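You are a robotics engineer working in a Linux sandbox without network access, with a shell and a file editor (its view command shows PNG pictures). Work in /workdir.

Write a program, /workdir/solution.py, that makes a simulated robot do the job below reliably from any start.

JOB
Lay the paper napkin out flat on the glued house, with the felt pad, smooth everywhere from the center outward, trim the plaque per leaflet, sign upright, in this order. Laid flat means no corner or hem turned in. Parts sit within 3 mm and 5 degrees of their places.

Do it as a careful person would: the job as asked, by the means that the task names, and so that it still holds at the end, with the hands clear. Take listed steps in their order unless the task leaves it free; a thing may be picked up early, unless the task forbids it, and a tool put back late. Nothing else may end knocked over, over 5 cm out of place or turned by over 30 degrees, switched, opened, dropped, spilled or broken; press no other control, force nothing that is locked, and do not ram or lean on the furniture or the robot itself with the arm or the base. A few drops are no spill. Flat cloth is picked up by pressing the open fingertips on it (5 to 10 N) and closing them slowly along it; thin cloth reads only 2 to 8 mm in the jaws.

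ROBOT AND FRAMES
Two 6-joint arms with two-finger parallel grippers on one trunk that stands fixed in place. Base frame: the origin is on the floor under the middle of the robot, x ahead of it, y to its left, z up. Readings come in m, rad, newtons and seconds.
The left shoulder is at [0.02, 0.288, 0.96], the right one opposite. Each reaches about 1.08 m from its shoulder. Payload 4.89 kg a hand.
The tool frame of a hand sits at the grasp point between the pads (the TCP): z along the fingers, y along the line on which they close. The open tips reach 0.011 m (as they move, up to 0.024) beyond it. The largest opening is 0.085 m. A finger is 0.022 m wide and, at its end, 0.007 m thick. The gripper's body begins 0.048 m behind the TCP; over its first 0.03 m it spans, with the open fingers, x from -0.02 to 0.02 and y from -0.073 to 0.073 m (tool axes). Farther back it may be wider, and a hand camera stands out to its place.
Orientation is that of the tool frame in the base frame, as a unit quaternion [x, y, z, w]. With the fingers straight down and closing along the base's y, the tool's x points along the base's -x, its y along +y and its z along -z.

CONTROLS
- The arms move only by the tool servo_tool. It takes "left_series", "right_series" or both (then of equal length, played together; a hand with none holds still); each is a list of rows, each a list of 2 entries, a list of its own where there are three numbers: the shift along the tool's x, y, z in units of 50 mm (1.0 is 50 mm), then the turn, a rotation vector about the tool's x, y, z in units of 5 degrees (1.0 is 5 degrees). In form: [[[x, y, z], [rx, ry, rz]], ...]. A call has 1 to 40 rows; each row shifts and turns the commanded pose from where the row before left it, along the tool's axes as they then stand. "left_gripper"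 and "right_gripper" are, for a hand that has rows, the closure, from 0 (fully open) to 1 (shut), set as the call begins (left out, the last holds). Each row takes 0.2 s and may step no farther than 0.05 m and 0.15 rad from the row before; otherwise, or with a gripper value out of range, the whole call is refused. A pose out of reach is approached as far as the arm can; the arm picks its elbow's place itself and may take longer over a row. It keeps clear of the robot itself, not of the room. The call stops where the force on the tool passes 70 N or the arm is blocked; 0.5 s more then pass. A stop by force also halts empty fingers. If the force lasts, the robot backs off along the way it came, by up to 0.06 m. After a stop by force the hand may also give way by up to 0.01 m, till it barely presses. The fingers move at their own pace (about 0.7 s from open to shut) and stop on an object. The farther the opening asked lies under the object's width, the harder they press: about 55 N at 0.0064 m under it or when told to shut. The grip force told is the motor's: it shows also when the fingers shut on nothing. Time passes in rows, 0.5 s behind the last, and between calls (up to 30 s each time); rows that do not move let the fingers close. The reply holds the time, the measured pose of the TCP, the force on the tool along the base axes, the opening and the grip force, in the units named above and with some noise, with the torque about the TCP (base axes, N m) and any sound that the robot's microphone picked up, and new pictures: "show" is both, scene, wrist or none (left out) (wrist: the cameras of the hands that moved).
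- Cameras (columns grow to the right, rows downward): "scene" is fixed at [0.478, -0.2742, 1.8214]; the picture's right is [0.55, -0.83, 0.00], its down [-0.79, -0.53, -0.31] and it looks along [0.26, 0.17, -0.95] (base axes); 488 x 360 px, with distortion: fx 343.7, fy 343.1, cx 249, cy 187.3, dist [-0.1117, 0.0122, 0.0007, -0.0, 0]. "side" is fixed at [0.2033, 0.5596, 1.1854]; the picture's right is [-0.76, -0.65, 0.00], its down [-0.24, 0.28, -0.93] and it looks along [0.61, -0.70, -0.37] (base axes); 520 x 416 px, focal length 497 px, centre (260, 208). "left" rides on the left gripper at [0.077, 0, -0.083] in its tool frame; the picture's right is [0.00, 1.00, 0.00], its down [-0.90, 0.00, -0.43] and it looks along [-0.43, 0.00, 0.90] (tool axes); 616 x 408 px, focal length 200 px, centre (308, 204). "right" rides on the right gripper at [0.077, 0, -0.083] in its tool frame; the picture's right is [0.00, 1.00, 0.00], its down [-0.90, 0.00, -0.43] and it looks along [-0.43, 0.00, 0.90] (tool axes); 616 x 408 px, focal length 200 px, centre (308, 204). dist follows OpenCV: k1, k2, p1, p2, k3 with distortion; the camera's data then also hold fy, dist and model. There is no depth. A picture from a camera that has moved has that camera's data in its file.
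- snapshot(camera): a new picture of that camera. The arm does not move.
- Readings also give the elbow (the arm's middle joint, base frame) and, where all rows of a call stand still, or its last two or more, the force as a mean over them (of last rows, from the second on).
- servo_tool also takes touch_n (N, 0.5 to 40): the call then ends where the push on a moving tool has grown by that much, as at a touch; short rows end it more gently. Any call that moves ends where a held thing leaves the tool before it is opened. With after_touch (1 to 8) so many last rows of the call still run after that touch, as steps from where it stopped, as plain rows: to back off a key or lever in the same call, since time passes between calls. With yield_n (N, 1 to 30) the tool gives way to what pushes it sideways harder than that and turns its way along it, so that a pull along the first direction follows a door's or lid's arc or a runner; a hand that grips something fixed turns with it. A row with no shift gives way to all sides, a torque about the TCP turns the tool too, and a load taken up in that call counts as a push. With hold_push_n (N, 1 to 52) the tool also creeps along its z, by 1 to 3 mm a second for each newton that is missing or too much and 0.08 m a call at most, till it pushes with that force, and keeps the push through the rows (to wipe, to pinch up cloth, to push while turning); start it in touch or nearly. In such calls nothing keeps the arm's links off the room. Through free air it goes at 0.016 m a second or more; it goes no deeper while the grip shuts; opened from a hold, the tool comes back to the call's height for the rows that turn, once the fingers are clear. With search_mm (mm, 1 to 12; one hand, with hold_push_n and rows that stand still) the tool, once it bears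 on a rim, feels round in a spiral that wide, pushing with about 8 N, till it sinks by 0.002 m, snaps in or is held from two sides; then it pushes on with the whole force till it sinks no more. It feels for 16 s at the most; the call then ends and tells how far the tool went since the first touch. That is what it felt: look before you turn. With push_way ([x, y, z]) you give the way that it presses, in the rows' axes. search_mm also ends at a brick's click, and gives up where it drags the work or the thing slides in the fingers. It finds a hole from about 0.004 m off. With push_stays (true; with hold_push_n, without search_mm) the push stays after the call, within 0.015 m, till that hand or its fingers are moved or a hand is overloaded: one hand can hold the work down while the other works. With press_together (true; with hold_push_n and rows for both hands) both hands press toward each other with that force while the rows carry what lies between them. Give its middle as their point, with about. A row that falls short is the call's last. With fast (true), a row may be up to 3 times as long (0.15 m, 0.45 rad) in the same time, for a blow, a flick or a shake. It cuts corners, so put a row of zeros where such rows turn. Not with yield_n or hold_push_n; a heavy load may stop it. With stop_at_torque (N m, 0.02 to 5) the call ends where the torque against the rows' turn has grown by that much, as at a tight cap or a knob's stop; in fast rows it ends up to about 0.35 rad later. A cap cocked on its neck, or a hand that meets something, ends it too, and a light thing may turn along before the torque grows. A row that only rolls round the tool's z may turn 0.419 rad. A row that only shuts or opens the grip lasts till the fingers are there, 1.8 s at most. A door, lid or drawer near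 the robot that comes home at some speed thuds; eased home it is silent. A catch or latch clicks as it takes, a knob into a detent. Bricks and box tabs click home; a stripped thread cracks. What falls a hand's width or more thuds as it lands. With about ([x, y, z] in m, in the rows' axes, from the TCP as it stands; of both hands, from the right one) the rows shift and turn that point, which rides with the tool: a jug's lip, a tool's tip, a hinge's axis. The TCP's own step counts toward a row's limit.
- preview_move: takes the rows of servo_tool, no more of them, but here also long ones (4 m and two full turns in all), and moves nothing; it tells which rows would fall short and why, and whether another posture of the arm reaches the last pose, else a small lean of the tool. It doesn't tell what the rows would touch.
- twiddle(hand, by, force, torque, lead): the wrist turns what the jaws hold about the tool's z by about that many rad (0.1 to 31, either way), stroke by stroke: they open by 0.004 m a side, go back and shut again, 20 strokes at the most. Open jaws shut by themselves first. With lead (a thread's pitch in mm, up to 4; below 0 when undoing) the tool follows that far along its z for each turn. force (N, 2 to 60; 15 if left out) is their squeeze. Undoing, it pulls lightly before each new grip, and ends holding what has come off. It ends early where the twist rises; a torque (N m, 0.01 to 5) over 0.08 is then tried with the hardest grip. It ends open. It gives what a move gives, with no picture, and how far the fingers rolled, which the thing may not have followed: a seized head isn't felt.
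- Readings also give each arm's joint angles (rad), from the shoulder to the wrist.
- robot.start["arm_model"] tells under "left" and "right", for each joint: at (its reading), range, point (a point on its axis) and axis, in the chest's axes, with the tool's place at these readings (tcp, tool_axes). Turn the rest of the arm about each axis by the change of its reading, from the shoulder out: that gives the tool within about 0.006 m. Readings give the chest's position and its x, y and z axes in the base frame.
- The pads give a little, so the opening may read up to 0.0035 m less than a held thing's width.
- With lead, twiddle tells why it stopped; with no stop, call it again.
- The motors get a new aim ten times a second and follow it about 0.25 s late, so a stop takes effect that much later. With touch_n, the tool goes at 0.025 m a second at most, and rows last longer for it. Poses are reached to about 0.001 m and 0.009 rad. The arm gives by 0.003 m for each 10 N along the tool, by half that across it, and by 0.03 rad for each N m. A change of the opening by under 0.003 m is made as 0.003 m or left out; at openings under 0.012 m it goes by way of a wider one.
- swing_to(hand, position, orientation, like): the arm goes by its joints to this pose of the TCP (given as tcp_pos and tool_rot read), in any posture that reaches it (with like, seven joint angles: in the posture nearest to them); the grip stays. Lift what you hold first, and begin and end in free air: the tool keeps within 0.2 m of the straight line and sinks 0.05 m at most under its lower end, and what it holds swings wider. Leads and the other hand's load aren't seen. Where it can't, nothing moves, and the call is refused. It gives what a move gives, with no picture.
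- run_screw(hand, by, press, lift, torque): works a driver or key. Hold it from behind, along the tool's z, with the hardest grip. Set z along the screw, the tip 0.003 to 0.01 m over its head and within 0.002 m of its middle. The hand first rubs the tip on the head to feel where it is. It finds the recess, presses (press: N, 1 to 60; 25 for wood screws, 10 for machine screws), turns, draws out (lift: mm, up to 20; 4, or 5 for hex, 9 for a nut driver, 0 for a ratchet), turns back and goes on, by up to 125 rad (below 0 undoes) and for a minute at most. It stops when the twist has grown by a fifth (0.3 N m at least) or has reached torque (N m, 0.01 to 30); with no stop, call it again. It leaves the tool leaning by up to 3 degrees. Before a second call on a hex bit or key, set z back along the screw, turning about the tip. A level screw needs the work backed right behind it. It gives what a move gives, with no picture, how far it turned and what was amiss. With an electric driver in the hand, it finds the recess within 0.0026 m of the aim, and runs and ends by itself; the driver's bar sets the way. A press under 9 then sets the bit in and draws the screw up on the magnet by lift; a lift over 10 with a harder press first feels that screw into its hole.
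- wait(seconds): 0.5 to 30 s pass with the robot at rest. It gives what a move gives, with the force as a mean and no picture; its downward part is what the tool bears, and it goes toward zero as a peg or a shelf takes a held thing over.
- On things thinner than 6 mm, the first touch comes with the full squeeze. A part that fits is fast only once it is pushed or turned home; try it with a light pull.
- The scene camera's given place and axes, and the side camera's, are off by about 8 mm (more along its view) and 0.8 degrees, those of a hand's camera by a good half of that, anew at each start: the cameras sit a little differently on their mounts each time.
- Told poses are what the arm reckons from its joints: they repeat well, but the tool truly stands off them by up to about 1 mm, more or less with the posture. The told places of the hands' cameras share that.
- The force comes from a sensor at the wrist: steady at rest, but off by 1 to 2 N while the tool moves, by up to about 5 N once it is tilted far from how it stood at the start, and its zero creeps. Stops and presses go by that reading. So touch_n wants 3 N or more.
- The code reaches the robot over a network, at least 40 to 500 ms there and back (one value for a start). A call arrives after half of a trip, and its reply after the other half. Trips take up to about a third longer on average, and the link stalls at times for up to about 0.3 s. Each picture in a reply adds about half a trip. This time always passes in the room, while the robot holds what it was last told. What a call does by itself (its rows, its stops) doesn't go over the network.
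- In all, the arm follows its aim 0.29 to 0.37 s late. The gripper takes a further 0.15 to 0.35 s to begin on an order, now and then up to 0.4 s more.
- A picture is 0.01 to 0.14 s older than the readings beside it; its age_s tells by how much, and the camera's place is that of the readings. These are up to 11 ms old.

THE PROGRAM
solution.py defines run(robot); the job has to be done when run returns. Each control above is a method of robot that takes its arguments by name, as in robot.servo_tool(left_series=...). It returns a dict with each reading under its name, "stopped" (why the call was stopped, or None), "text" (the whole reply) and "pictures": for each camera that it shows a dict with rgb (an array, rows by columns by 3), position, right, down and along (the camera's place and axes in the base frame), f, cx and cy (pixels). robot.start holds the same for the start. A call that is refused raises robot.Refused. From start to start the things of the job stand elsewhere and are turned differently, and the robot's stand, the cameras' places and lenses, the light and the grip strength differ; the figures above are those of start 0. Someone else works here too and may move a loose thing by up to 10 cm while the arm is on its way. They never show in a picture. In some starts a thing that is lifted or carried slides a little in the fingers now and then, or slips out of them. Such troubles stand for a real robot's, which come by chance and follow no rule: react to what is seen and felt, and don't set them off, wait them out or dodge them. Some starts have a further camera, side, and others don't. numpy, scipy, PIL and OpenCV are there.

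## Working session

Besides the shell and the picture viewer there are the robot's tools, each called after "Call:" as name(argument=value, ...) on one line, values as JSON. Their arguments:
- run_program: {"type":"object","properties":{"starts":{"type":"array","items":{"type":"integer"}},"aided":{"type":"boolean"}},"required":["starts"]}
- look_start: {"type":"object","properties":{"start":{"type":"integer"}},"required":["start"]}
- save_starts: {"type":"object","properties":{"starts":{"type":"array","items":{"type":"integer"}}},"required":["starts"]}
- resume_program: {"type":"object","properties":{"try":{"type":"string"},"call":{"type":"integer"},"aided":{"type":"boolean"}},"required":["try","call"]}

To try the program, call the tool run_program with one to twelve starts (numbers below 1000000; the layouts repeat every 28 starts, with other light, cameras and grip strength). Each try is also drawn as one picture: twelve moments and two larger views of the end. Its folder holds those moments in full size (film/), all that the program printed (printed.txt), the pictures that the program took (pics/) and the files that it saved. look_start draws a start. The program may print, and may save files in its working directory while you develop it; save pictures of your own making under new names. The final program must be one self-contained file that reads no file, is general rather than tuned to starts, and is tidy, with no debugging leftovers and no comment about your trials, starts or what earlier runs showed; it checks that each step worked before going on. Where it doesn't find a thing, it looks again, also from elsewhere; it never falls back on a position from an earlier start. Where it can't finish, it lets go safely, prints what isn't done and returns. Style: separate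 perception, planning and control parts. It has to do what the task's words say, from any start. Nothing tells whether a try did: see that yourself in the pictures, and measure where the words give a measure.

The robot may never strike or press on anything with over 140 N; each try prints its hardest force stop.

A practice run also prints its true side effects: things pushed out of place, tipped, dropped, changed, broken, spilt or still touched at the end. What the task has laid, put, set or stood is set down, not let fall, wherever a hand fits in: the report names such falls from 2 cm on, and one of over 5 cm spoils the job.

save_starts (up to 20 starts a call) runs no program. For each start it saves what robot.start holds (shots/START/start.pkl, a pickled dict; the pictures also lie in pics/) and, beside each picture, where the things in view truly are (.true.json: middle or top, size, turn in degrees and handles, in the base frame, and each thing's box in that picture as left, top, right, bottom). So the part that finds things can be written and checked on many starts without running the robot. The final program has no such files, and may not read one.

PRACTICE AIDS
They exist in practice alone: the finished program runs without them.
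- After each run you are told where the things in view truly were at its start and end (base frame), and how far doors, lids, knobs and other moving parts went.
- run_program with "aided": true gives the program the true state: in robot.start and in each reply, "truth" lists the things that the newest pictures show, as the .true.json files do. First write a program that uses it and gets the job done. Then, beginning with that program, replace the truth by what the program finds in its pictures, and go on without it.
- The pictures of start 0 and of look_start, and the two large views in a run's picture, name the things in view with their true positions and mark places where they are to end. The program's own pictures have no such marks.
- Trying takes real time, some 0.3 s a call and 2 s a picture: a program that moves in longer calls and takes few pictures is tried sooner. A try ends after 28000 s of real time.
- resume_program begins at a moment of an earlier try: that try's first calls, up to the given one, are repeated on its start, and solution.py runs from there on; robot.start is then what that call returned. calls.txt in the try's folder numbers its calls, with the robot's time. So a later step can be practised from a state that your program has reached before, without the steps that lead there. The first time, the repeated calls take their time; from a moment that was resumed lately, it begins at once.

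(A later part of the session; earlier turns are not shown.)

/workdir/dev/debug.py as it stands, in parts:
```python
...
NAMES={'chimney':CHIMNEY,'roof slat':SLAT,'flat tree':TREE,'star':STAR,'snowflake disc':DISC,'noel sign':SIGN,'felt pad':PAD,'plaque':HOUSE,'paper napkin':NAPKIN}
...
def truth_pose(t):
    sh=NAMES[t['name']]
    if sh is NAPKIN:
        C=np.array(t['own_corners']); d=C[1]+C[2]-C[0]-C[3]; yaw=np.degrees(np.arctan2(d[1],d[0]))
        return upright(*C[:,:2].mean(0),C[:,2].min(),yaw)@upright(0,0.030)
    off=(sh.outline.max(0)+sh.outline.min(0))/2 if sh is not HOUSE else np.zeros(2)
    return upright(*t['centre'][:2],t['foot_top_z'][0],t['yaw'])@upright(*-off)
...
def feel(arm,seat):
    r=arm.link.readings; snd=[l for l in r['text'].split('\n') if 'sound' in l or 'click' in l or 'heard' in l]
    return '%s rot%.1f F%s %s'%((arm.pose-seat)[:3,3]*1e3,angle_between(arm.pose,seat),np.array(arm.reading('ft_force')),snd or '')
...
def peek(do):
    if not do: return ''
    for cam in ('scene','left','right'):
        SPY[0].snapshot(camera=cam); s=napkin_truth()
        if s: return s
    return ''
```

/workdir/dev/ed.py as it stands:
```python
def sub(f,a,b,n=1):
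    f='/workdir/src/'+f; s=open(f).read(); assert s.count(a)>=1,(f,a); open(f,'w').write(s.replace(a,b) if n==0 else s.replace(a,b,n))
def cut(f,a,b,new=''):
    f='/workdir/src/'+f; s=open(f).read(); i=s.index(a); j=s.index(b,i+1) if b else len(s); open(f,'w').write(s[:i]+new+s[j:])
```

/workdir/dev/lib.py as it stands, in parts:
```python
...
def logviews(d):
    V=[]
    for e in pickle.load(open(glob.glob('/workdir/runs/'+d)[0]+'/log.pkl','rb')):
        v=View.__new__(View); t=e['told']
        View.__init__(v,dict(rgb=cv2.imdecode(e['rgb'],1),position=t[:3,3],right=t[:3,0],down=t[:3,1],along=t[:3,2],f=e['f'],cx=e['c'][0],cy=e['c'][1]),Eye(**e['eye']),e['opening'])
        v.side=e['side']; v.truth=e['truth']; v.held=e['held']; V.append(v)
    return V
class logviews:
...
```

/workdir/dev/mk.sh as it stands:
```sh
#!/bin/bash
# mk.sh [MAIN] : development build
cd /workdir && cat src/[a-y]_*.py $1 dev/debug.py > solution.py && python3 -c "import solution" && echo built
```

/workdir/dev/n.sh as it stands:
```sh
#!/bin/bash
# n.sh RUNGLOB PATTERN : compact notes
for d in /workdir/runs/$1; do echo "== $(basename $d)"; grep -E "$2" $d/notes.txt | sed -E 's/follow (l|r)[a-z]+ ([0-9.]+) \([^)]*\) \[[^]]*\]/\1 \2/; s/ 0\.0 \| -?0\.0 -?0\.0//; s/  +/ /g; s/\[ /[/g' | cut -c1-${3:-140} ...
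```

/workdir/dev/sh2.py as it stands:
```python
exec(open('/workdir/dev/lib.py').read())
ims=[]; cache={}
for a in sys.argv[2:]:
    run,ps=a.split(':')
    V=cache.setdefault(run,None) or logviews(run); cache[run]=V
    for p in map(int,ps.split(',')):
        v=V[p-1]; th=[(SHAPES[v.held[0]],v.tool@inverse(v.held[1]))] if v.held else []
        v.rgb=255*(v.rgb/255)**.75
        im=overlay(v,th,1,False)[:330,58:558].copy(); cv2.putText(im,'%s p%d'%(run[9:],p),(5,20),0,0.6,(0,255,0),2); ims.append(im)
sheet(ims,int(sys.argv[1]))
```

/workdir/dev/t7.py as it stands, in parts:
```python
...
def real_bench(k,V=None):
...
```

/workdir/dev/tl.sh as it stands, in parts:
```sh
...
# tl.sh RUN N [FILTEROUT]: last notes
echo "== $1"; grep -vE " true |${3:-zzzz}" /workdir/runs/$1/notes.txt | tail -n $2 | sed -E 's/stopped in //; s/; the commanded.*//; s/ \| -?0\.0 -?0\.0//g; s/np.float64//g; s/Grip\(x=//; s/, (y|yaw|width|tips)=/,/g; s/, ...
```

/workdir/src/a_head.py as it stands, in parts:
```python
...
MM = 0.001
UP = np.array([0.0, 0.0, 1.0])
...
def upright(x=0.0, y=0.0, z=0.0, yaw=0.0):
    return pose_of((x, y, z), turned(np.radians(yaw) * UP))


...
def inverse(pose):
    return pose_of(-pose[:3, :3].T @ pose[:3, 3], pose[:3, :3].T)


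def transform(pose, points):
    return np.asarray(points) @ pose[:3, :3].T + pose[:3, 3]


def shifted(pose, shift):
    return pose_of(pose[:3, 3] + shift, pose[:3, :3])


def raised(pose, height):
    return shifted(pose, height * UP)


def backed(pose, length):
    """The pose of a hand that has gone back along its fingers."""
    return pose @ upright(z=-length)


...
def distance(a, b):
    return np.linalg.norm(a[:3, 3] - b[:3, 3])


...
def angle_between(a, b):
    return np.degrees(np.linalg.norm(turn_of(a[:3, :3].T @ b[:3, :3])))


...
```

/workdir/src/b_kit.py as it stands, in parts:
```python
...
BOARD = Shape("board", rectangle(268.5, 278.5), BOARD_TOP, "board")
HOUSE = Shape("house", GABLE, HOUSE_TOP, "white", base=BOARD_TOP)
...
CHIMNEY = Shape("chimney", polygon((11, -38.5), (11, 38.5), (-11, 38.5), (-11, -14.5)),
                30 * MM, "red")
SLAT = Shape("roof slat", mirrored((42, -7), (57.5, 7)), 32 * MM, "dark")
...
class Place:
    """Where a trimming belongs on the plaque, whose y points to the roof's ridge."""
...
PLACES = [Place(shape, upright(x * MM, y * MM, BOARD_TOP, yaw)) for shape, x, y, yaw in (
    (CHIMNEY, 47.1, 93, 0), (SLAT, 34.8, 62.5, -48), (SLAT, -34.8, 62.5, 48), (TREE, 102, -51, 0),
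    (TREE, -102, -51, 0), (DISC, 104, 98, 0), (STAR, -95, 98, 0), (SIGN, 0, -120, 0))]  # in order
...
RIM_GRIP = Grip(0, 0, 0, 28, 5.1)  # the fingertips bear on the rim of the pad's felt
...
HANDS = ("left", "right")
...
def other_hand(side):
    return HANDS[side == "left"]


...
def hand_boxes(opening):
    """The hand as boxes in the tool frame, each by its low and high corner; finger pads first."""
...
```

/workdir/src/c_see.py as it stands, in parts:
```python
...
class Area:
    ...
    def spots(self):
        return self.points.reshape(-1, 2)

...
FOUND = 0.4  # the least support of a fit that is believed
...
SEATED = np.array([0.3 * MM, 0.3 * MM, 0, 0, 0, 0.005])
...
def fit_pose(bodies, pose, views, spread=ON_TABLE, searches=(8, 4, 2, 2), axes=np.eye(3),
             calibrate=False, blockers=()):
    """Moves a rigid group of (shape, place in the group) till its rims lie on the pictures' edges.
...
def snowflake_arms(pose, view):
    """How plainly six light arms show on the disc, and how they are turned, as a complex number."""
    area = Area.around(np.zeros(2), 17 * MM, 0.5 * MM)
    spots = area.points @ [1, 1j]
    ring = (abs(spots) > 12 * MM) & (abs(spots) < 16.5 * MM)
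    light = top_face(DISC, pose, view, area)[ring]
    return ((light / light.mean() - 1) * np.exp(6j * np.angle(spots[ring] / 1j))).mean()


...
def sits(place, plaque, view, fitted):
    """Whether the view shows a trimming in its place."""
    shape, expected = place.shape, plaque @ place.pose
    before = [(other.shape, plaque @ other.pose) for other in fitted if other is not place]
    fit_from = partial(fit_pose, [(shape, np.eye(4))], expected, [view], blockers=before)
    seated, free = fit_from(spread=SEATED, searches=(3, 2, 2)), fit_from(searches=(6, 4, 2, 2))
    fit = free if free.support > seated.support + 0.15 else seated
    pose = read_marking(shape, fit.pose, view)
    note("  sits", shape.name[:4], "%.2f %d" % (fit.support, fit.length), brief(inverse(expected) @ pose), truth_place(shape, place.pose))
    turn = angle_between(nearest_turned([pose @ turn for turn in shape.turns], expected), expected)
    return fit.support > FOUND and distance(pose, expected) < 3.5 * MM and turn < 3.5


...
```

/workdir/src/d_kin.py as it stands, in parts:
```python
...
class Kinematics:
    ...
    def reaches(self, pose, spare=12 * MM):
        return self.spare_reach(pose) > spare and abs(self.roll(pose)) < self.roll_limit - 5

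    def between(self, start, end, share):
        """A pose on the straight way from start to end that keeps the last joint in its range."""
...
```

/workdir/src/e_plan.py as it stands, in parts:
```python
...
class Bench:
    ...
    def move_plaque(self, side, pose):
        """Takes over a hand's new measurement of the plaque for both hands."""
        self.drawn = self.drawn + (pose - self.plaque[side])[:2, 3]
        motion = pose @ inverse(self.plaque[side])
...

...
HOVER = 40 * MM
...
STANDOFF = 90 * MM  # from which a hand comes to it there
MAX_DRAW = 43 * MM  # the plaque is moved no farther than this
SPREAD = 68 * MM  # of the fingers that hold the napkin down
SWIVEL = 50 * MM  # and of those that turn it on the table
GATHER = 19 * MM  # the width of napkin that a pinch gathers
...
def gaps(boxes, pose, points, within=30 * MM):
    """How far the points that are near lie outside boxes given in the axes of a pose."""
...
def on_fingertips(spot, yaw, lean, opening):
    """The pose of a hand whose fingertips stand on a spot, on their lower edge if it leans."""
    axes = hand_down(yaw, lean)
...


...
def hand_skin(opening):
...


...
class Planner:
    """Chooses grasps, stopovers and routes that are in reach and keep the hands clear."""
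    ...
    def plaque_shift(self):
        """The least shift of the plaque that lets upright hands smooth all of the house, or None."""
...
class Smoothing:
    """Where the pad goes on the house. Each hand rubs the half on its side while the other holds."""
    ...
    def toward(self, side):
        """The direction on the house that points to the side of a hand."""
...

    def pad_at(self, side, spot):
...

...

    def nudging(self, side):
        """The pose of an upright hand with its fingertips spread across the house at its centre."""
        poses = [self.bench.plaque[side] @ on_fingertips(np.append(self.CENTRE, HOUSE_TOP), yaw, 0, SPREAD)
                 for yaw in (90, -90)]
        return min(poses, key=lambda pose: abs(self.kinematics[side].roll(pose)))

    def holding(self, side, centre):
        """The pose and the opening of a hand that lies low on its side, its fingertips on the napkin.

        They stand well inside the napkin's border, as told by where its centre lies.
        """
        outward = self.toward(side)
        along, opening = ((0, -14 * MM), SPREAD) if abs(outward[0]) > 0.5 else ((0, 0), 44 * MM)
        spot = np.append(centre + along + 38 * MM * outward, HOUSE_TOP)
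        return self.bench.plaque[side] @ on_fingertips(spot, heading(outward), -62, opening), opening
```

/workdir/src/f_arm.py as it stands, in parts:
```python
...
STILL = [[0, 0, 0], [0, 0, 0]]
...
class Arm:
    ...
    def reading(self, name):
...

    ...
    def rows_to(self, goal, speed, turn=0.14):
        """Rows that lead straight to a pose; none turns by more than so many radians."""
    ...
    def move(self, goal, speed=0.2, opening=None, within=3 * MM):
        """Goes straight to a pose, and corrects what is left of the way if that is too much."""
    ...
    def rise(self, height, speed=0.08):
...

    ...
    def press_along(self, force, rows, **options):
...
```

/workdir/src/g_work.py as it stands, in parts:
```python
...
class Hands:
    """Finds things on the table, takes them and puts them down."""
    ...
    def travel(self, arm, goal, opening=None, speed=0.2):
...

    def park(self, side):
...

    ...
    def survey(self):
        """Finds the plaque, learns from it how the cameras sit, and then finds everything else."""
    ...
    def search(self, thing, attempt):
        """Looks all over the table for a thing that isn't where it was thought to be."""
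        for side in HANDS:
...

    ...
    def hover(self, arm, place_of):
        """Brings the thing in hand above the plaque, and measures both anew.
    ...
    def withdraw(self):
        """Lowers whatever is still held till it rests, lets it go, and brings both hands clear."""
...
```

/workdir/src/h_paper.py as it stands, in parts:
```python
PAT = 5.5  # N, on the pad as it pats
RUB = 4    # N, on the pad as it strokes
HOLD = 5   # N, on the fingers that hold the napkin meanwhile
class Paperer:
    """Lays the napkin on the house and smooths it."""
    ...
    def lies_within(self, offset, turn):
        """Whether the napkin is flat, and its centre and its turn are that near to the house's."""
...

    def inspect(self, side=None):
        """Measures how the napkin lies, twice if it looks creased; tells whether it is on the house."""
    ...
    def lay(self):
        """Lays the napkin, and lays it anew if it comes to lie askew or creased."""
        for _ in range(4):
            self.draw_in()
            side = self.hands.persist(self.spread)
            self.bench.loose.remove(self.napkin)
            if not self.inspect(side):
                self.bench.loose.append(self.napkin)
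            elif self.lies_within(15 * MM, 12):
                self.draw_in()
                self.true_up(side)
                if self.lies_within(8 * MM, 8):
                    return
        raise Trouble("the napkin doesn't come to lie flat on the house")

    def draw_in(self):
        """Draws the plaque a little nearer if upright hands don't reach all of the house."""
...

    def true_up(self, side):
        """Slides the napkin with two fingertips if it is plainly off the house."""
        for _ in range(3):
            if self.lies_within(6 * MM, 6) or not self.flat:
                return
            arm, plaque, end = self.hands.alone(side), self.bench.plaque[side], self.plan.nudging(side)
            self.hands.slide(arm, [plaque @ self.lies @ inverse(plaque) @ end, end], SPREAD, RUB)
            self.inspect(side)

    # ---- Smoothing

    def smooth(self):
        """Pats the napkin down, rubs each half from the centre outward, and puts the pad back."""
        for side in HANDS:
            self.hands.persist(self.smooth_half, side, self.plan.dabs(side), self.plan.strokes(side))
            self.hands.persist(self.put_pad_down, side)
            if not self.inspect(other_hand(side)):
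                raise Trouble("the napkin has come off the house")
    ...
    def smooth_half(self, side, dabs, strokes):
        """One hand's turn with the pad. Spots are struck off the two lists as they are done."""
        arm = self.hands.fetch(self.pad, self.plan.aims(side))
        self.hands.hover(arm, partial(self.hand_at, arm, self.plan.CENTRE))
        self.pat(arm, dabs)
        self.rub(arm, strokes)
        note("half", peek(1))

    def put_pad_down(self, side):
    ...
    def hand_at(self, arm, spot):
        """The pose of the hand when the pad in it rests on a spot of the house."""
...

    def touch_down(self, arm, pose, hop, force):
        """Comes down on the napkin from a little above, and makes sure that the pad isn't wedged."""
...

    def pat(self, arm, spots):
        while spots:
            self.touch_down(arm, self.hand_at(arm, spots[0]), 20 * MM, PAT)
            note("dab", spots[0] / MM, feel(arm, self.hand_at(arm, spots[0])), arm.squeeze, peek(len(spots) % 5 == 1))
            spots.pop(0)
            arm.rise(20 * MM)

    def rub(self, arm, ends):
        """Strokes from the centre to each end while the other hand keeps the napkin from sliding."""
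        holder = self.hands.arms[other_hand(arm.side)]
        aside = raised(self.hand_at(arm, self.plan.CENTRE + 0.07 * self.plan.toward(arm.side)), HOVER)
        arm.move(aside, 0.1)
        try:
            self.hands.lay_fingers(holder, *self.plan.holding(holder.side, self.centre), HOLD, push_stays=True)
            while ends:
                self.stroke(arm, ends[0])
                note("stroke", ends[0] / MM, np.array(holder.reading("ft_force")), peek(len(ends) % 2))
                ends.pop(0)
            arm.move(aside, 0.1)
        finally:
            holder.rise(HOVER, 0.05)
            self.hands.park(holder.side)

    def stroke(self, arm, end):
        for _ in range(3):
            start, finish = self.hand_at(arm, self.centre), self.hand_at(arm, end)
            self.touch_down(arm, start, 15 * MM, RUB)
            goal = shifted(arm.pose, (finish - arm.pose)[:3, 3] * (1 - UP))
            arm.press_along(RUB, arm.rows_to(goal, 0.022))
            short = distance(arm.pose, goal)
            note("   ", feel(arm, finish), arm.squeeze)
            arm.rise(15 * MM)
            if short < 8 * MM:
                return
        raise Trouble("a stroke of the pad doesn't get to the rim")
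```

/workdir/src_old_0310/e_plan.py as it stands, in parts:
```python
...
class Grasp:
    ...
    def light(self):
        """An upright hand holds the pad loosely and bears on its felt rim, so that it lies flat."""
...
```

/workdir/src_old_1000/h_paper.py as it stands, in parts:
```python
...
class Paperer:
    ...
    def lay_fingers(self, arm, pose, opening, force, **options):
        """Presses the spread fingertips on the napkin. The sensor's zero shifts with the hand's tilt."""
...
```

View /workdir/v/a.png

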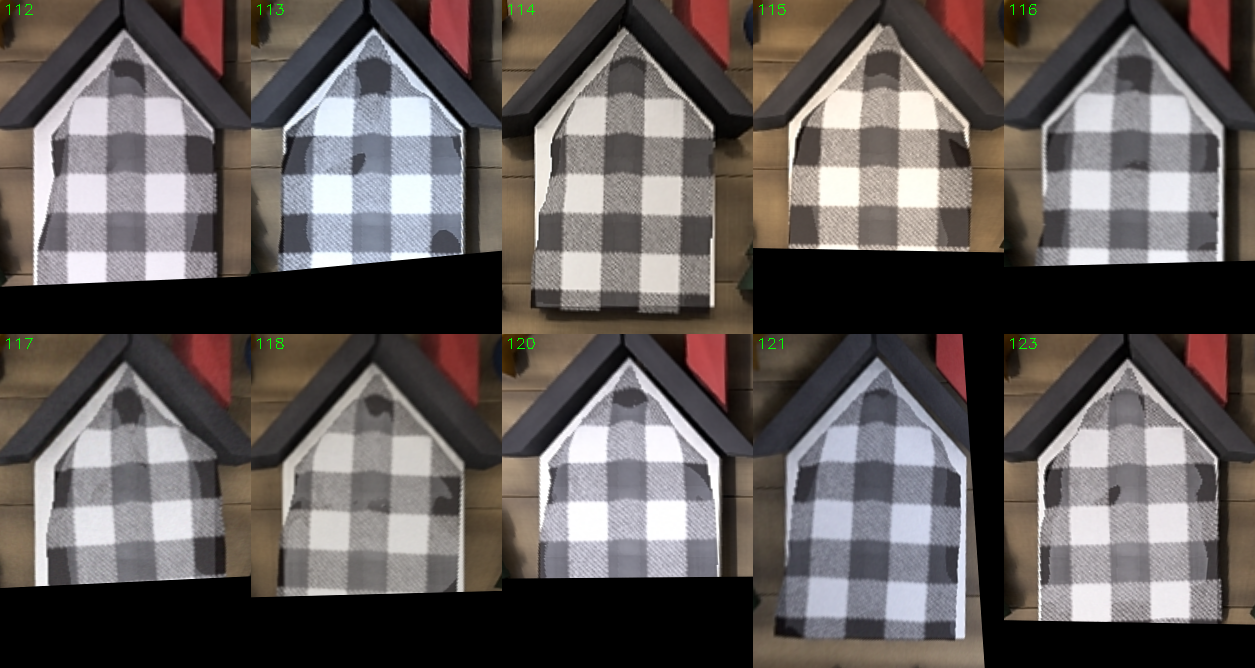

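```bash
cd /workdir; for s in 119 122; do echo == $s; grep -vE " true |there|calib|gentle|^ *[0-9]+ p[0-9]+ +\[|again|held|near" runs/082_start$s/notes.txt | sed -E 's/stopped in //; s/; the commanded.*//; s/ \| -?0\.0 -?0\.0//g; s/np.float64//g; s/Grip\(x=//; s/, (y|yaw|width|tips)=/,/g; s/, cost=[0-9.]*\)//; s/([0-9]\.[0-9]{2})[0-9]+/\1/g; s/  +/ /g; s/follow (l|r)[a-z]+ ([0-9.]+) \([^)]*\) \[[^]]*\]/\1/; s/ open100//' | grep -vE "dab [^n]*$" | cut -c1-150 | tail -n 34; done
```

```text
== 119
 240 p24 PRINT 0.64 flaw 0.48 (-4.0 -2.6 0.0 -6.7)
 254 p24 fingers 0.3 [0.3 0.2 0.9] rot0.2 F[-1.4 0.7 4.8] 
 256 p24 slide [ 0.4 -0.3 0.8] rot0.2 F[-1.3 0. 5. ] 
 262 p25 l nap d[ 0.6 -0.3] rot5 L[-1 0 -6 -4] z[ 4 0 5 18] top21 open1.0
 262 p25 PRINT 0.67 flaw 0.51 (1.0 0.4 0.0 2.2)
 267 p26 fetch felt pad ('left', 0,0,0,28,5.1, 'lean -0 cost 0.1') 
 283 p28 grip 0.02 3.9 [-1. -1. -0.7] rot0.5 F[ 0. -0.3 2.8] 
 297 p30 dab [ 0. -12.] [ 0.2 -0.2 -0.3] rot0.3 F[ 0.6 -1.1 5.9] 3.7 nap d[ -1.3 -10.7] rot10 L[ 0 0 -7 -5] z[ 3 0 4 19] top30 open1.0
 346 p30 dab [-10.8 15. ] [ 0.2 -0.5 -0.6] rot0.2 F[ 0.4 -1.1 4.6] 3.6 nap d[-1.6 -9.8] rot9 L[ 0 0 -6 -2] z[-2 0 4 8] top10 open1.0
 395 p30 dab [39.6 15.6] [ 0.8 0.1 -0.7] rot0.3 F[-1.5 0.5 6. ] 2.9 nap d[-2.1 -9.9] rot9 L[ 0 1 -4 -3] z[-2 0 0 8] top21 open1.0
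 446 p30 dab [ 0. 59.8] [ 0.5 0. -0.7] rot0.4 F[ 0.2 -0.6 5.2] 3.0 nap d[-1.5 -9.6] rot9 L[ 0 1 -6 -2] z[ 1 0 1 10] top10 open1.0
 464 p30 fingers 1.2 [ 0.1 -0.2 0.6] rot0.4 F[-1.3 1.1 7.7] 
 479 p30 stroke [ 0. 66.] [-0.7 1.4 5.7] nap d[-1.1 -9.6] rot9 L[ -1 1 -14 -4] z[8 2 7 7] top8 open1.0
 494 p30 stroke [14.3 50. ] [-0.4 1.6 5.8] 
 508 p30 stroke [-14.3 50. ] [-0.6 1.2 5.8] nap d[-0.4 -9.4] rot10 L[ -1 -1 -15 -5] z[ 7 10 1 5] top10 open1.0
 522 p30 stroke [28.7 34. ] [-0.8 1.2 5.5] 
 534 p30 stroke [-28.7 34. ] [-0.5 1. 6. ] nap d[-0.4 -9.4] rot10 L[ -1 -1 -15 -5] z[ 6 11 2 5] top11 open1.0
 548 p30 stroke [41.5 17. ] [0.1 0.8 5.6] 
 560 p30 stroke [-43. 18.] [-0.3 0.7 5.9] nap d[-0.4 -9.4] rot10 L[ -1 -1 -15 -5] z[ 6 -1 2 5] top8 open1.0
 570 p30 half nap d[-0.2 -9.7] rot10 L[ 0 0 -15 -5] z[11 -1 2 5] top11 open1.0
 600 p32 r nap d[-0.2 -9.7] rot10 L[ 0 0 -15 -5] z[11 -1 2 5] top11 open1.0
 600 p32 PRINT 0.50 flaw 0.67 (-2.7 -8.5 0.0 8.7)
 604 p33 fetch felt pad ('right', 0,0,0,28,5.1, 'lean -0 cost 0.0') 
 619 p35 grip 0.02 2.8 [ 0.8 -0. -0.6] rot0.1 F[ 0.5 -0.2 2.9] 
 669 p37 dab [ 39.6 -66.3] [ 0.6 0.4 -0.1] rot0.3 F[-1.1 -0.9 6.6] 2.6 nap d[ 0.1 -9.7] rot9 L[ 0 0 -15 -5] z[9 0 2 5] top9 open1.0
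 690 p37 fingers -0.8 [0.3 0.2 0.9] rot0.3 F[-0.1 -0.5 4.3] 
 702 p37 stroke [-14.3 -71. ] [ 0. -0.3 4.2] 
 715 p37 stroke [ 14.3 -71. ] [ 0.4 -0.6 3.8] nap d[-0.1 -9.9] rot10 L[ -1 0 -16 -6] z[4 1 2 5] top7 open1.0
 730 p37 stroke [ 43. -71.] [ 0.3 -0.6 4.3] 
 743 p37 stroke [-43. -71.] [-0.1 -0.6 4. ] nap d[-0.1 -9.9] rot10 L[ 0 0 -17 -6] z[0 2 2 6] top6 open0.99
 755 p37 stroke [ 43. -41.3] [ 0.4 -0.8 4. ] 
 768 p37 stroke [-43. -41.3] [-0.2 -0.5 3.9] nap d[-0.1 -9.9] rot10 L[ 0 0 -17 -6] z[1 2 2 6] top6 open0.99
 823 p37 STOP row 3 (right hand): the force on the tool passed its limit at 70 N (the readings are from after the stop) (hand on the other arm)
 823 p37 TROUBLE the left arm was stopped: row 3 (right hand): the force on the tool passed its limit at 70 N (the readings are from after the stop) (
== 122
 102 p19 slide [0.1 0. 2.2] rot0.3 F[-0.5 -0.2 4.5] 
 108 p19 slide [ 0.4 -0.6 2.1] rot0.2 F[ 0.3 -0.9 2.9] 
 112 p19 slide [0.6 0. 2.1] rot0.2 F[ 0. -0.5 2.7] 
 116 p19 slide [1. 0.1 2.1] rot0.3 F[0.4 0.7 2.3] 
 121 p19 slide [-0.7 0.6 2.1] rot0.3 F[ 0.4 -0.5 2.8] 
 125 p19 slide [-0.4 0. 2.1] rot0.2 F[ 0.2 -0.2 3. ] 
 161 p22 pinch right 0.00 [-0.1 0.2 1. ] rot0.3 F[-0.1 -0.4 4.8] 
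 195 p23 r nap d[-5.3 0.9] rot-6 L[-2 -3 -3 1] z[ 0 -4 0 7] top7 open1.0
 195 p23 PRINT 0.69 flaw 0.62 (-5.3 -2.5 0.0 -7.5)
 204 p23 fingers 0.2 [0.2 0.4 1.4] rot0.4 F[-0.8 -1.2 3.9] 
 207 p23 slide [-0.1 -0.4 1.2] rot0.2 F[ 1.2 -0.1 4.9] 
 210 p24 r nap d[-0.4 1.6] rot-1 L[ -2 -10 -6 -1] z[ 0 0 11 12] top27 open1.0
 210 p24 PRINT 0.83 flaw 0.36 (-0.0 -0.3 0.0 -1.3)
 220 p25 fetch felt pad ('left', 0,0,0,28,5.1, 'lean -0 cost 0.1') 
 234 p27 grip 0.02 1.5 [0.1 1.2 0.2] rot0.9 F[-1. 0.2 2.9] 
 273 p29 dab [-21.5 3. ] [ 0.2 -0.3 -0.2] rot0.3 F[-0.8 0.7 5.2] 1.8 nap d[0.1 1.7] rot-1 L[ -2 -11 -4 1] z[6 0 4 6] top24 open1.0
 310 p29 dab [-21.5 -41.5] [ 0.9 -0.1 -0.3] rot0.3 F[-0.6 0.6 6.3] 1.7 nap d[0.2 0.9] rot-1 L[ 0 -9 -4 0] z[1 0 4 8] top26 open1.0
 349 p29 dab [-39.6 15.6] [ 0.7 -0.2 -0.3] rot0.2 F[-0.8 0.7 5. ] 2.0 nap d[-0. 1.4] rot-1 L[ 0 -8 -5 1] z[0 0 5 0] top7 open1.0
 388 p29 dab [ 0. 59.8] [ 0.6 -0.5 -0.6] rot0.3 F[-1. 0.4 5.5] 1.4 nap d[1.2 0.7] rot-1 L[-1 -6 -8 0] z[5 0 6 7] top8 open1.0
 404 p29 fingers -0.4 [0.2 0.3 1.3] rot0.6 F[-1.4 -2.2 5. ] 
 413 p29 stroke [ 43. -11.7] [-2.1 -2.2 5.6] 
 422 p29 stroke [ 43. -41.3] [-2.1 -3.4 5.4] nap d[2.8 1.3] rot-3 L[ -3 -7 -11 -7] z[9 0 8 7] top9 open1.0
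 432 p29 stroke [43. 18.] [-1.9 -3.5 5.1] 
 443 p29 stroke [ 43. -71.] [-1.9 -3.6 4.5] nap d[2.7 1.5] rot-2 L[ -3 -8 -11 -7] z[8 5 7 6] top10 open1.0
 453 p29 stroke [28.7 34. ] [-1.7 -3.5 5.2] 
 464 p29 stroke [ 14.3 -71. ] [-1.9 -3.5 5.3] nap d[2.9 1.5] rot-2 L[ -3 -6 -10 -7] z[8 0 4 7] top10 open0.99
 475 p29 stroke [14.3 50. ] [-2.1 -3.1 4.8] 
 486 p29 stroke [ 6. 66.] [-2. -3.2 5.4] nap d[2.4 0.8] rot-2 L[ -2 -7 -13 -7] z[8 3 7 4] top8 open0.99
 494 p29 half nap d[-169.8 109.2] rot-62 L[ -8 -12 -22 -33] z[ -6 -37 -38 -21] top-6 open0.78
 521 p31 r nap d[-169.8 109.2] rot-62 L[ -8 -12 -22 -33] z[ -6 -37 -38 -21] top-6 open0.78
 521 p31 PRINT 0.26 flaw 0.95 (17.8 -0.2 0.0 -18.0)
 523 p32 r nap d[-169.8 109.2] rot-62 L[ -8 -12 -22 -33] z[ -6 -37 -38 -21] top-6 open0.78
 523 p32 PRINT 0.25 flaw 0.93 (17.6 0.4 0.0 -21.8)
 523 p32 TROUBLE the napkin has come off the house
```

```bash
cd /workdir; for d in runs/07[6-9]_* runs/080_* runs/082_*; do n=${d##*start}; l=$((n%28)); if grep -q PRINT $d/notes.txt 2>/dev/null; then echo "$(basename $d) L$l $(grep -m1 -oE 'swivel [a-z]+' $d/notes.txt) $(grep -m1 -oE 'pinch [a-z]+' $d/notes.txt) $(grep -oE 'PRINT.*' $d/notes.txt | sed -E 's/PRINT [0-9.]+ flaw [0-9.]+ //; s/ -?0.0 \| -?0.0 -?0.0//' | head -4 | tr '\n' ' ')"; fi; done | grep -E "L(2|7|9|10|21) |082"; tail -n 8 runs/082_start119/calls.txt | head -0; grep -nE " (7[6-9][0-9]|8[0-2][0-9])\.[0-9] s" runs/082_start119/calls.txt | tail -8; python3 dev/sh2.py 3 082_start119:24,25,30 082_start122:23,24,29
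```

```text
080_start10 L10 swivel left pinch right (-1.1 -1.3 -3.5) (0.4 0.3 -3.0) (-0.0 -0.3 -3.5) 
080_start2 L2 swivel left pinch left (1.6 -2.1 -2.5) (1.9 -1.4 -3.0) (1.6 -1.1 -3.0) (0.9 -1.4 -2.7) 
080_start21 L21 swivel left pinch left (-0.2 -3.3 -1.5) (-0.3 -2.0 -0.3) (-0.0 -2.0 0.0) 
080_start7 L7 swivel left pinch left (-1.8 -1.9 -2.8) (-1.7 -1.3 -2.0) (-1.4 -1.6 -1.8) 
080_start9 L9 swivel left pinch left (-3.0 0.3 -0.2) (-2.7 1.0 0.7) (-2.7 1.0 0.7) 
082_start112 L0  pinch left (1.3 1.0 -0.8) (2.0 0.3 0.0) (2.3 1.0 -0.5) 
082_start113 L1  pinch left (-0.7 -3.0 -0.7) (0.0 -1.3 -0.5) (-0.3 -1.3 -0.5) 
082_start114 L2 swivel left pinch left (-0.5 -3.0 -2.5) (0.3 -1.3 -1.3) (-0.2 -3.3 -2.0) 
082_start115 L3  pinch left (0.0 -0.7 -1.0) (1.0 0.3 -1.2) (0.7 0.3 -1.3) 
082_start116 L4  pinch left (-1.4 -0.3 -2.3) (-0.4 -1.0 -1.5) (-0.4 -1.0 -2.0) 
082_start117 L5  pinch left (4.6 1.9 3.8) (3.6 2.2 3.0) (4.3 1.6 3.8) 
082_start118 L6  pinch left (-2.5 -3.9 -4.5) (-0.9 -4.0 -2.5) (-1.2 -3.6 -2.8) 
082_start119 L7 swivel left pinch left (-4.0 -2.6 -6.7) (1.0 0.4 2.2) (-2.7 -8.5 8.7) 
082_start120 L8  pinch left (-1.0 1.3 -0.2) (-1.3 0.7 0.7) (-1.7 1.3 0.7) 
082_start121 L9 swivel left pinch left (-3.1 -1.5 -3.2) (-0.4 -1.0 -2.5) (-1.4 -0.9 -2.7) 
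082_start122 L10 swivel left pinch right (-5.3 -2.5 -7.5) (-0.0 -0.3 -1.3) (17.8 -0.2 -18.0) (17.6 0.4 -21.8) 
082_start123 L11  pinch left (0.0 -1.0 1.0) (-0.9 -1.4 2.0) (0.3 -0.3 1.0) 
358:358 814.0 s servo_tool
359:359 815.6 s servo_tool
360:360 818.0 s servo_tool
361:361 819.8 s servo_tool
362:362 821.4 s servo_tool
363:363 822.9 s servo_tool
364:364 827.7 s servo_tool
365:365 829.4 s servo_tool
```

View /workdir/v/a.png

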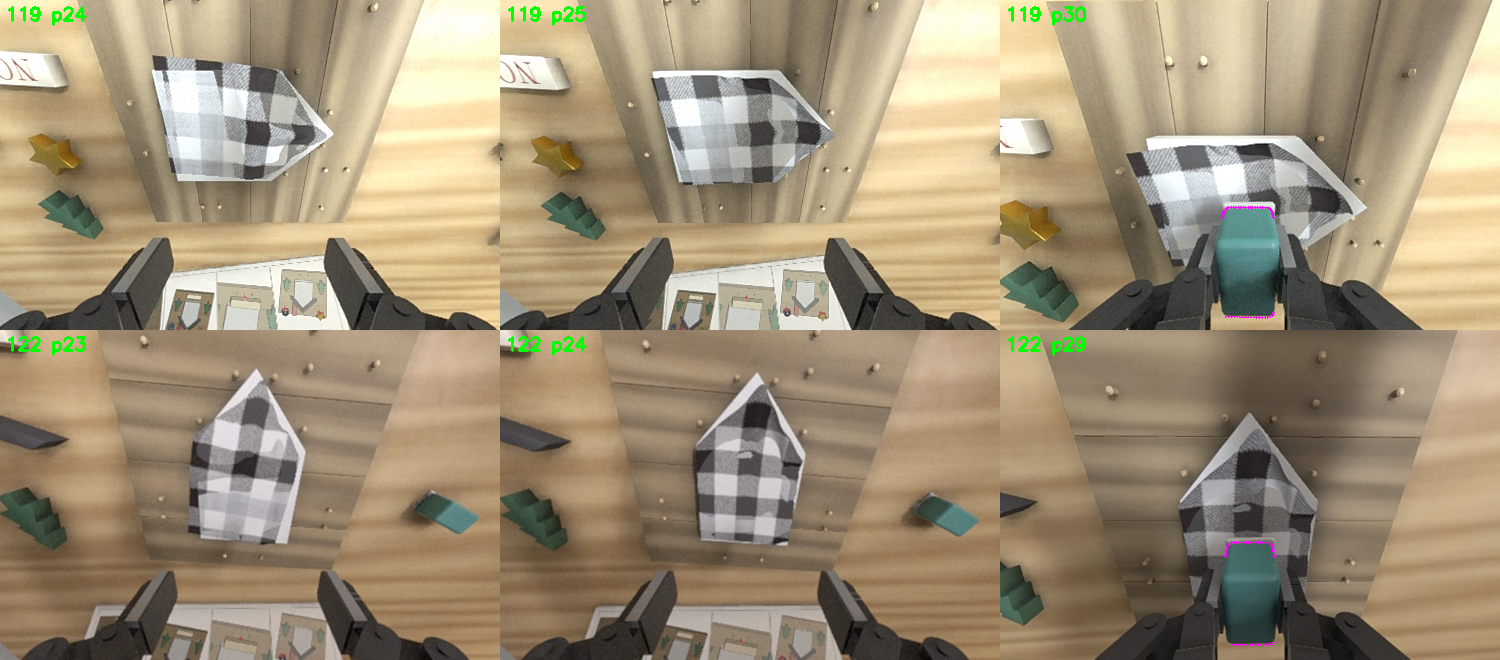

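```bash
cd /workdir; grep -h " home " runs/082_*/notes.txt | sed -E 's/.*home \[ *([-0-9.]+) +([-0-9.]+) +([-0-9.]+) *\].*/\3/' | sort -n | tr '\n' ' '; echo; grep -cE "search_mm" runs/082_*/notes.txt | sed 's/.*start//; s/.notes.txt//' | tr '\n' ' '; echo; dev/n.sh '082_*' 'ASTRAY|SLIP|BLOCKED|DRAG|bump|upset|pass ' 110 | grep -B1 -v == | grep -v '^--'; grep -h " sits " runs/082_*/notes.txt | python3 -c "
import sys,re,collections
D=collections.defaultdict(list)
for l in sys.stdin:
    m=re.search(r'sits (\w+) ([\d.]+) (\d+) \((\S+) (\S+) \S+ \| \S+ \S+ (\S+)\)',l); s,x,y,r=map(float,(m[2],m[4],m[5],m[6])); D[m[1]].append(s>.4 and (x*x+y*y)**.5<3.5 and (abs(r)<3.5 or m[1]=='snow'))
print({k:(len(v),len(v)-sum(v)) for k,v in D.items()})"; grep -hA12 "fetch tree" runs/082_start{113,114,115}/notes.txt | grep -E "touch|press|home|true" | sed -E 's/  +/ /g' | cut -c1-80 | head -30
```

```text
-1.1 -1. -1. -0.9 -0.8 -0.8 -0.7 -0.7 -0.7 -0.6 -0.5 -0.5 -0.5 -0.5 -0.4 -0.4 -0.4 -0.4 -0.4 -0.4 -0.4 -0.4 -0.3 -0.3 -0.3 -0.3 -0.2 -0.2 -0.2 -0.2 -0.2 -0.2 -0.2 -0.2 -0.1 -0.1 -0.1 -0.1 -0.1 -0.1 -0.1 -0.1 -0.1 -0.1 -0. -0. -0. -0. -0. -0. -0. 0. 0. 0.1 0.1 0.1 0.1 0.1 0.1 0.1 0.1 0.1 0.1 0.1 0.1 0.1 0.1 0.1 0.1 0.1 0.1 0.2 0.3 0.3 0.3 0.4 0.4 0.4 0.5 0.5 0.6 
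112:4 113:4 114:3 115:5 116:5 117:2 118:6 119:0 120:2 121:5 122:0 123:3 
== 082_start112
 855 p68 SLIP the tree slipped from the right hand
 875 p72 upset 0.68 0.68 [-1.1 1.5 0.0 yaw0.4 tilt0] [-0.9 1.6 -0.2 yaw0.4 tilt0] 0 1
== 082_start113
 734 p61 SLIP the tree slipped from the right hand
 753 p65 upset 0.73 0.72 [-0.2 2.3 0.0 yaw0.4 tilt0] [-0.3 2.7 0.4 yaw0.4 tilt0] 0 1
== 082_start114
 814 p67 ASTRAY roof slat
 836 p71 upset 0.61 0.51 [-1.7 -1.4 0.0 yaw0.1 tilt0] [0.1 -0.7 3.6 yaw0.1 tilt0] 0 4
1130 p107 ASTRAY roof slat
1152 p111 upset 0.63 0.64 [-1.3 -0.7 0.0 yaw-0.4 tilt0] [-1.0 -0.1 0.2 yaw-0.3 tilt0] 0 2
== 082_start120
 635 p49 SLIP the roof slat slipped from the right hand
 653 p53 upset 0.79 0.79 [1.2 -1.3 0.0 yaw-0.1 tilt0] [1.2 -1.3 0.1 yaw-0.1 tilt0] 0 0
{'chim': (81, 1), 'roof': (145, 17), 'tree': (90, 2), 'snow': (32, 0), 'star': (20, 0), 'sign': (9, 0)}
 733 p61 true [-0.2 0.6 14.8 yaw-0.3 tilt0]
 764 p68 true [6.3 2.8 -4.0 yaw1.5 tilt0]
 767 p69 true [1.2 1.2 -0.3 yaw0.5 tilt1]
 776 p69 touch [ 0.5 -0.4 5. ] rot0.3 F[ 0.2 -0.3 -0.6] 
 778 p69 press {} [ 0.7 -0.8 -1.1] rot0.2 F[-3.1 -1.2 11.3] 
 789 p69 home [ 0.3 -0.3 -0.4] rot0.0 F[-2.5 -1. 10.3] 
 809 p74 true [0.4 0.5 0.2 yaw-0.1 tilt0]
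 816 p75 true [-1.3 2.4 -0.5 yaw-0.5 tilt0]
 826 p75 touch [-0.7 -0.1 0.1] rot0.3 F[-0.3 0.2 0.4] 
 828 p75 press {} [-0.2 0.3 -0.1] rot0.2 F[-1.9 -0.9 11. ] 
 839 p75 home [-0.3 0.4 -0.4] rot0.2 F[-2. -1.1 9.3] 
 907 p80 true [-2.0 1.0 -0.3 yaw0.5 tilt0]
 914 p81 true [-2.2 -0.0 -1.0 yaw-0.4 tilt0]
 925 p83 true [-2.0 -0.1 1.5 yaw0.2 tilt3]
 934 p83 touch [ 0.1 -0.6 7.7] rot0.2 F[ 0.9 -1. 1.6] 
 970 p88 true [-1.3 0.4 -0.5 yaw-0.3 tilt0]
 975 p89 true [-1.7 0.6 0.2 yaw0.1 tilt0]
 982 p89 touch [ 0.1 -0.1 7.5] rot0.4 F[1.1 0.8 1.4] 
 984 p89 press {} [ 1.6 -1.1 0.7] rot0.6 F[ 4.5 -1.1 5.3] 
 995 p89 home [ 0.2 0.4 -0.1] rot0.2 F[-0.9 0.1 9.2] 
 902 p61 true [1.3 -1.9 0.1 yaw0.0 tilt0]
 907 p62 true [1.4 -1.7 -0.0 yaw-0.7 tilt0]
 920 p62 touch [ 0.1 -0.3 0.1] rot0.3 F[0.6 1.2 2.3] 
 923 p62 press {} [ 0.3 -0.3 -0. ] rot0.5 F[-2. 0.1 13.3] 
 936 p62 home [-0.1 0.2 -0. ] rot0.2 F[-2.1 -0.3 10.3] 
 959 p67 true [1.9 0.6 0.3 yaw-0.1 tilt0]
 968 p68 true [1.4 -0.7 0.3 yaw0.1 tilt0]
 982 p68 touch [ 0.1 0. -0. ] rot0.2 F[0.5 0.8 0.4] 
 984 p68 press {} [ 0.2 0.2 -0.1] rot0.3 F[-2.5 -1.3 11.8] 
 997 p68 home [-0.4 0.9 0.1] rot0.2 F[-1.8 -1. 9.8] 
```

```bash
cd /workdir; cat > /tmp/e4.py <<'E'
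exec(open('/workdir/dev/ed.py').read())
sub('c_see.py','((light / light.mean() - 1) * np.exp(6j * np.angle(spots[ring] / 1j))).mean()','((light - light.mean()) * np.exp(6j * np.angle(spots[ring] / 1j))).sum() / (light.sum() + 1)')
E
python3 /tmp/e4.py; cat > dev/t27.py <<'E'
exec(open('dev/lib.py').read())
import re,collections
def note(*a): pass
def brief(d): return ''
def truth_place(*a): return ''
def variant(place,plaque,view,fitted,house,margin):
    shape, expected = place.shape, plaque @ place.pose
    before = [(other.shape, plaque @ other.pose) for other in fitted if other.shape is not place.shape or distance(other.pose,place.pose)>.02]+[(HOUSE,plaque)]*house
    fit_from = partial(fit_pose, [(shape, np.eye(4))], expected, [view], blockers=before)
    a,b = fit_from(spread=SEATED, searches=(3, 2, 2)), fit_from(searches=(6, 4, 2, 2))
    fit=b if b.support>a.support+margin else a
    return fit.support > FOUND and distance(fit.pose, expected) < 3.5 * MM and angle_between(fit.pose,expected) < 3.5
R=collections.defaultdict(list); rng=np.random.default_rng(0)
for d in sorted(glob.glob('runs/082_*')):
    V=logviews(d[5:]); cnt=collections.Counter(int(m) for m in re.findall(r'p(\d+) +sits roof',open(d+'/notes.txt').read()))
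    for p in cnt:
        v=V[p-1]; T=truth_pose([t for t in v.truth if t['name']=='plaque'][0])
        fitted=[pl for pl in PLACES if any(NAMES.get(t['name']) is pl.shape and distance(truth_pose(t),T@pl.pose)<.004 for t in v.truth)]
        P=fit_pose([(BOARD,np.eye(4)),(HOUSE,np.eye(4))]+[(pl.shape,pl.pose) for pl in fitted],T,[v],searches=(8,4,2,2)).pose
        for pl in fitted:
            if pl.shape in (SLAT,CHIMNEY):
                a=rng.uniform(0,6.28); off=Place(pl.shape,upright(.008*np.cos(a),.008*np.sin(a))@pl.pose)
                for h in (0,1):
                    R[pl.shape.name,h].append((not variant(pl,P,v,fitted,h,.15),variant(off,P,v,fitted,h,.15)))
for k,v in R.items(): print(k,len(v),'false doubts, missed',np.sum(v,0))
E
OMP_NUM_THREADS=1 python3 dev/t27.py; grep -E "sits roof" runs/082_start114/notes.txt | sed -E 's/  +/ /g; s/ \| -?0\.0 -?0\.0//' | cut -c1-70 | head -12
```

```text
('chimney', 0) 82 false doubts, missed [1 0]
('chimney', 1) 82 false doubts, missed [1 0]
('roof slat', 0) 154 false doubts, missed [19  8]
('roof slat', 1) 154 false doubts, missed [2 2]
 739 p59 sits roof 0.75 88 (-0.1 -0.1 0.0 0.1) [0.7 0.1 0.0 yaw0.0 til
 811 p65 sits roof 0.86 79 (2.0 -1.0 0.0 0.4) [-0.8 -0.5 0.0 yaw-1.0 t
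 811 p65 sits roof 0.60 55 (4.9 3.2 0.0 -0.8) [-0.2 -0.5 0.0 yaw0.0 ti
 812 p66 sits roof 0.78 60 (3.9 1.7 0.0 -0.2) [-0.2 -0.5 0.0 yaw0.0 ti
 814 p67 sits roof 0.78 76 (4.4 1.8 0.0 -0.2) [-0.2 -0.5 0.0 yaw0.0 ti
 882 p76 sits roof 0.65 69 (0.1 0.1 0.0 -0.2) [-0.2 -0.5 0.0 yaw1.0 ti
 882 p76 sits roof 0.52 88 (0.0 -0.0 0.0 0.4) [-0.8 -0.5 0.0 yaw-1.0 t
 956 p84 sits roof 0.77 67 (2.6 2.2 0.0 -0.3) [-0.2 -0.5 0.0 yaw1.0 ti
 956 p84 sits roof 0.98 48 (0.0 -0.0 0.0 0.1) [0.2 -0.5 0.0 yaw-1.0 ti
1001 p90 sits roof 0.42 51 (0.1 -0.1 0.0 -0.1) [-0.2 -0.5 0.0 yaw1.0 t
1001 p90 sits roof 0.89 72 (2.5 -1.4 0.0 0.2) [0.2 -0.5 0.0 yaw-1.0 ti
1074 p98 sits roof 0.58 75 (-0.0 -0.7 0.0 -0.3) [-0.2 0.5 0.0 yaw0.0 t
```

```bash
cd /workdir; cat > /tmp/e5.py <<'E'
exec(open('/workdir/dev/ed.py').read())
sub('c_see.py','''    before = [(other.shape, plaque @ other.pose) for other in fitted if other is not place]
''','''    before = [(HOUSE, plaque), *((other.shape, plaque @ other.pose) for other in fitted if other is not place)]
''')
cut('e_plan.py','    def nudging(','    def holding(')
sub('h_paper.py','''                self.draw_in()
                self.true_up(side)
                if self.lies_within(8 * MM, 8):
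                    return
''','''                self.draw_in()
                return
''')
cut('h_paper.py','    def true_up(','    # ---- Smoothing')
sub('h_paper.py','''        self.hands.hover(arm, partial(self.hand_at, arm, self.plan.CENTRE))
        self.pat(arm, dabs)
''','''        self.hands.hover(arm, partial(self.hand_at, arm, self.plan.CENTRE))
        self.true_up(arm)
        self.pat(arm, dabs)
        self.true_up(arm)
''')
sub('h_paper.py','''    def pat(self, arm, spots):''','''    def true_up(self, arm):
        """Slides the whole napkin under the pad if it lies a little off the house."""
        for _ in range(3):
            if not self.inspect(arm.side) or self.lies_within(3 * MM, 3) or not self.flat:
                break
            plaque, end = self.bench.plaque[arm.side], self.hand_at(arm, self.plan.CENTRE)
            start = plaque @ self.lies @ inverse(plaque) @ end
            self.hands.travel(arm, raised(start, HOVER), speed=0.12)
            self.touch_down(arm, start, 20 * MM, RUB)
            arm.press_along(RUB, arm.rows_to(raised(end, (arm.pose - end)[2, 3]), 0.004, turn=0.015) + [STILL])
            note("nudge", feel(arm, end))
            arm.rise(20 * MM)
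        self.hands.travel(arm, raised(self.hand_at(arm, self.plan.CENTRE), HOVER), speed=0.12)

    def pat(self, arm, spots):''')
cut('h_paper.py','    def rub(','    def stroke(','''    def rub(self, arm, ends):
        """Strokes from the centre to each end while the other hand keeps the napkin from sliding.

        The pad in turn keeps it down as that hand leaves, for it may cling to the fingers.
        """
        holder, outward = self.hands.arms[other_hand(arm.side)], self.plan.toward(arm.side)
        pose, opening = self.plan.holding(holder.side, self.centre)
        aside, off = raised(self.hand_at(arm, self.centre + 70 * MM * outward), HOVER), backed(pose, STANDOFF)
        arm.move(aside, 0.1)
        self.hands.travel(holder, raised(off, HOVER), opening, 0.15)
        try:
            self.hands.lay_fingers(holder, pose, opening, HOLD, push_stays=True)
            while ends:
                self.stroke(arm, ends[0])
                note("stroke", ends[0] / MM, np.array(holder.reading("ft_force")), peek(len(ends) % 2))
                ends.pop(0)
            self.touch_down(arm, self.hand_at(arm, self.centre + 10 * MM * outward), 15 * MM, PAT)
        finally:
            holder.rise(8 * MM, 0.02)
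            holder.move(raised(off, HOVER), 0.05)
        arm.rise(20 * MM)
        arm.move(aside, 0.1)
        self.hands.park(holder.side)

''')
sub('e_plan.py','''SPREAD = 68 * MM  # of the fingers that hold the napkin down
SWIVEL = 50 * MM  # and of those that turn it on the table''','''SWIVEL = 50 * MM  # the opening of the fingers that turn the napkin on the table''')
sub('e_plan.py','((0, -14 * MM), SPREAD)','((0, -14 * MM), 68 * MM)')
E
python3 /tmp/e5.py; cat > dev/x_4.py <<'E'

def run(robot):
    global TWIST
    H=Hands(robot); H.survey(); rng=np.random.default_rng(int(robot.start['pictures']['left']['rgb'].astype(int).sum()))
    TWIST=4+rng.choice([-7,-5,5,7]); note('TWIST',TWIST)
    try:
        P=Paperer(H); P.lay(); P.smooth(); note('DONE')
    except Trouble as e: note('TROUBLE',e); print(e)
    H.withdraw()
E
dev/mk.sh dev/x_4.py; python3 - <<'E'
import os; os.chdir('/workdir')
exec(open('dev/t7.py').read().rsplit("if __name__",1)[0])
for k in (1,2,7,9,10,21):
    B,T=real_bench(k); pl=Planner(B,K)
    for _ in range(3):
        s=pl.plaque_shift()
        if s is None: break
        B.move_plaque('left',shifted(B.plaque['left'],s))
    S=Smoothing(B,K); out=[]
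    for side in HANDS:
        o=other_hand(side); pose,op=S.holding(o,S.CENTRE); off=raised(backed(pose,STANDOFF),HOVER)
        tool=on_fingertips(RIM_GRIP.tips*MM*UP,0,0,.028); pad=S.pad_at(side,S.CENTRE+.01*S.toward(side))@tool
        g=[gaps(hand_boxes(.028),pad,transform(p,hand_skin(op))).min()*1e3 for p in (pose,raised(pose,.008),K[o].between(raised(pose,.008),off,.2),off)]
        out.append((np.round(g).tolist(),K[o].reaches(off)))
    print(k,out)
E
```

```text
built
1 [([14.0, 14.0, 13.0, 30.0], np.True_), ([14.0, 14.0, 13.0, 30.0], np.True_)]
2 [([15.0, 15.0, 14.0, 30.0], np.True_), ([15.0, 15.0, 14.0, 30.0], np.True_)]
7 [([15.0, 15.0, 14.0, 30.0], np.True_), ([15.0, 15.0, 14.0, 30.0], np.True_)]
9 [([15.0, 15.0, 14.0, 30.0], np.True_), ([15.0, 15.0, 14.0, 30.0], np.True_)]
10 [([14.0, 14.0, 13.0, 30.0], np.True_), ([14.0, 14.0, 13.0, 30.0], np.True_)]
21 [([14.0, 14.0, 13.0, 30.0], np.True_), ([14.0, 14.0, 13.0, 30.0], np.True_)]
```

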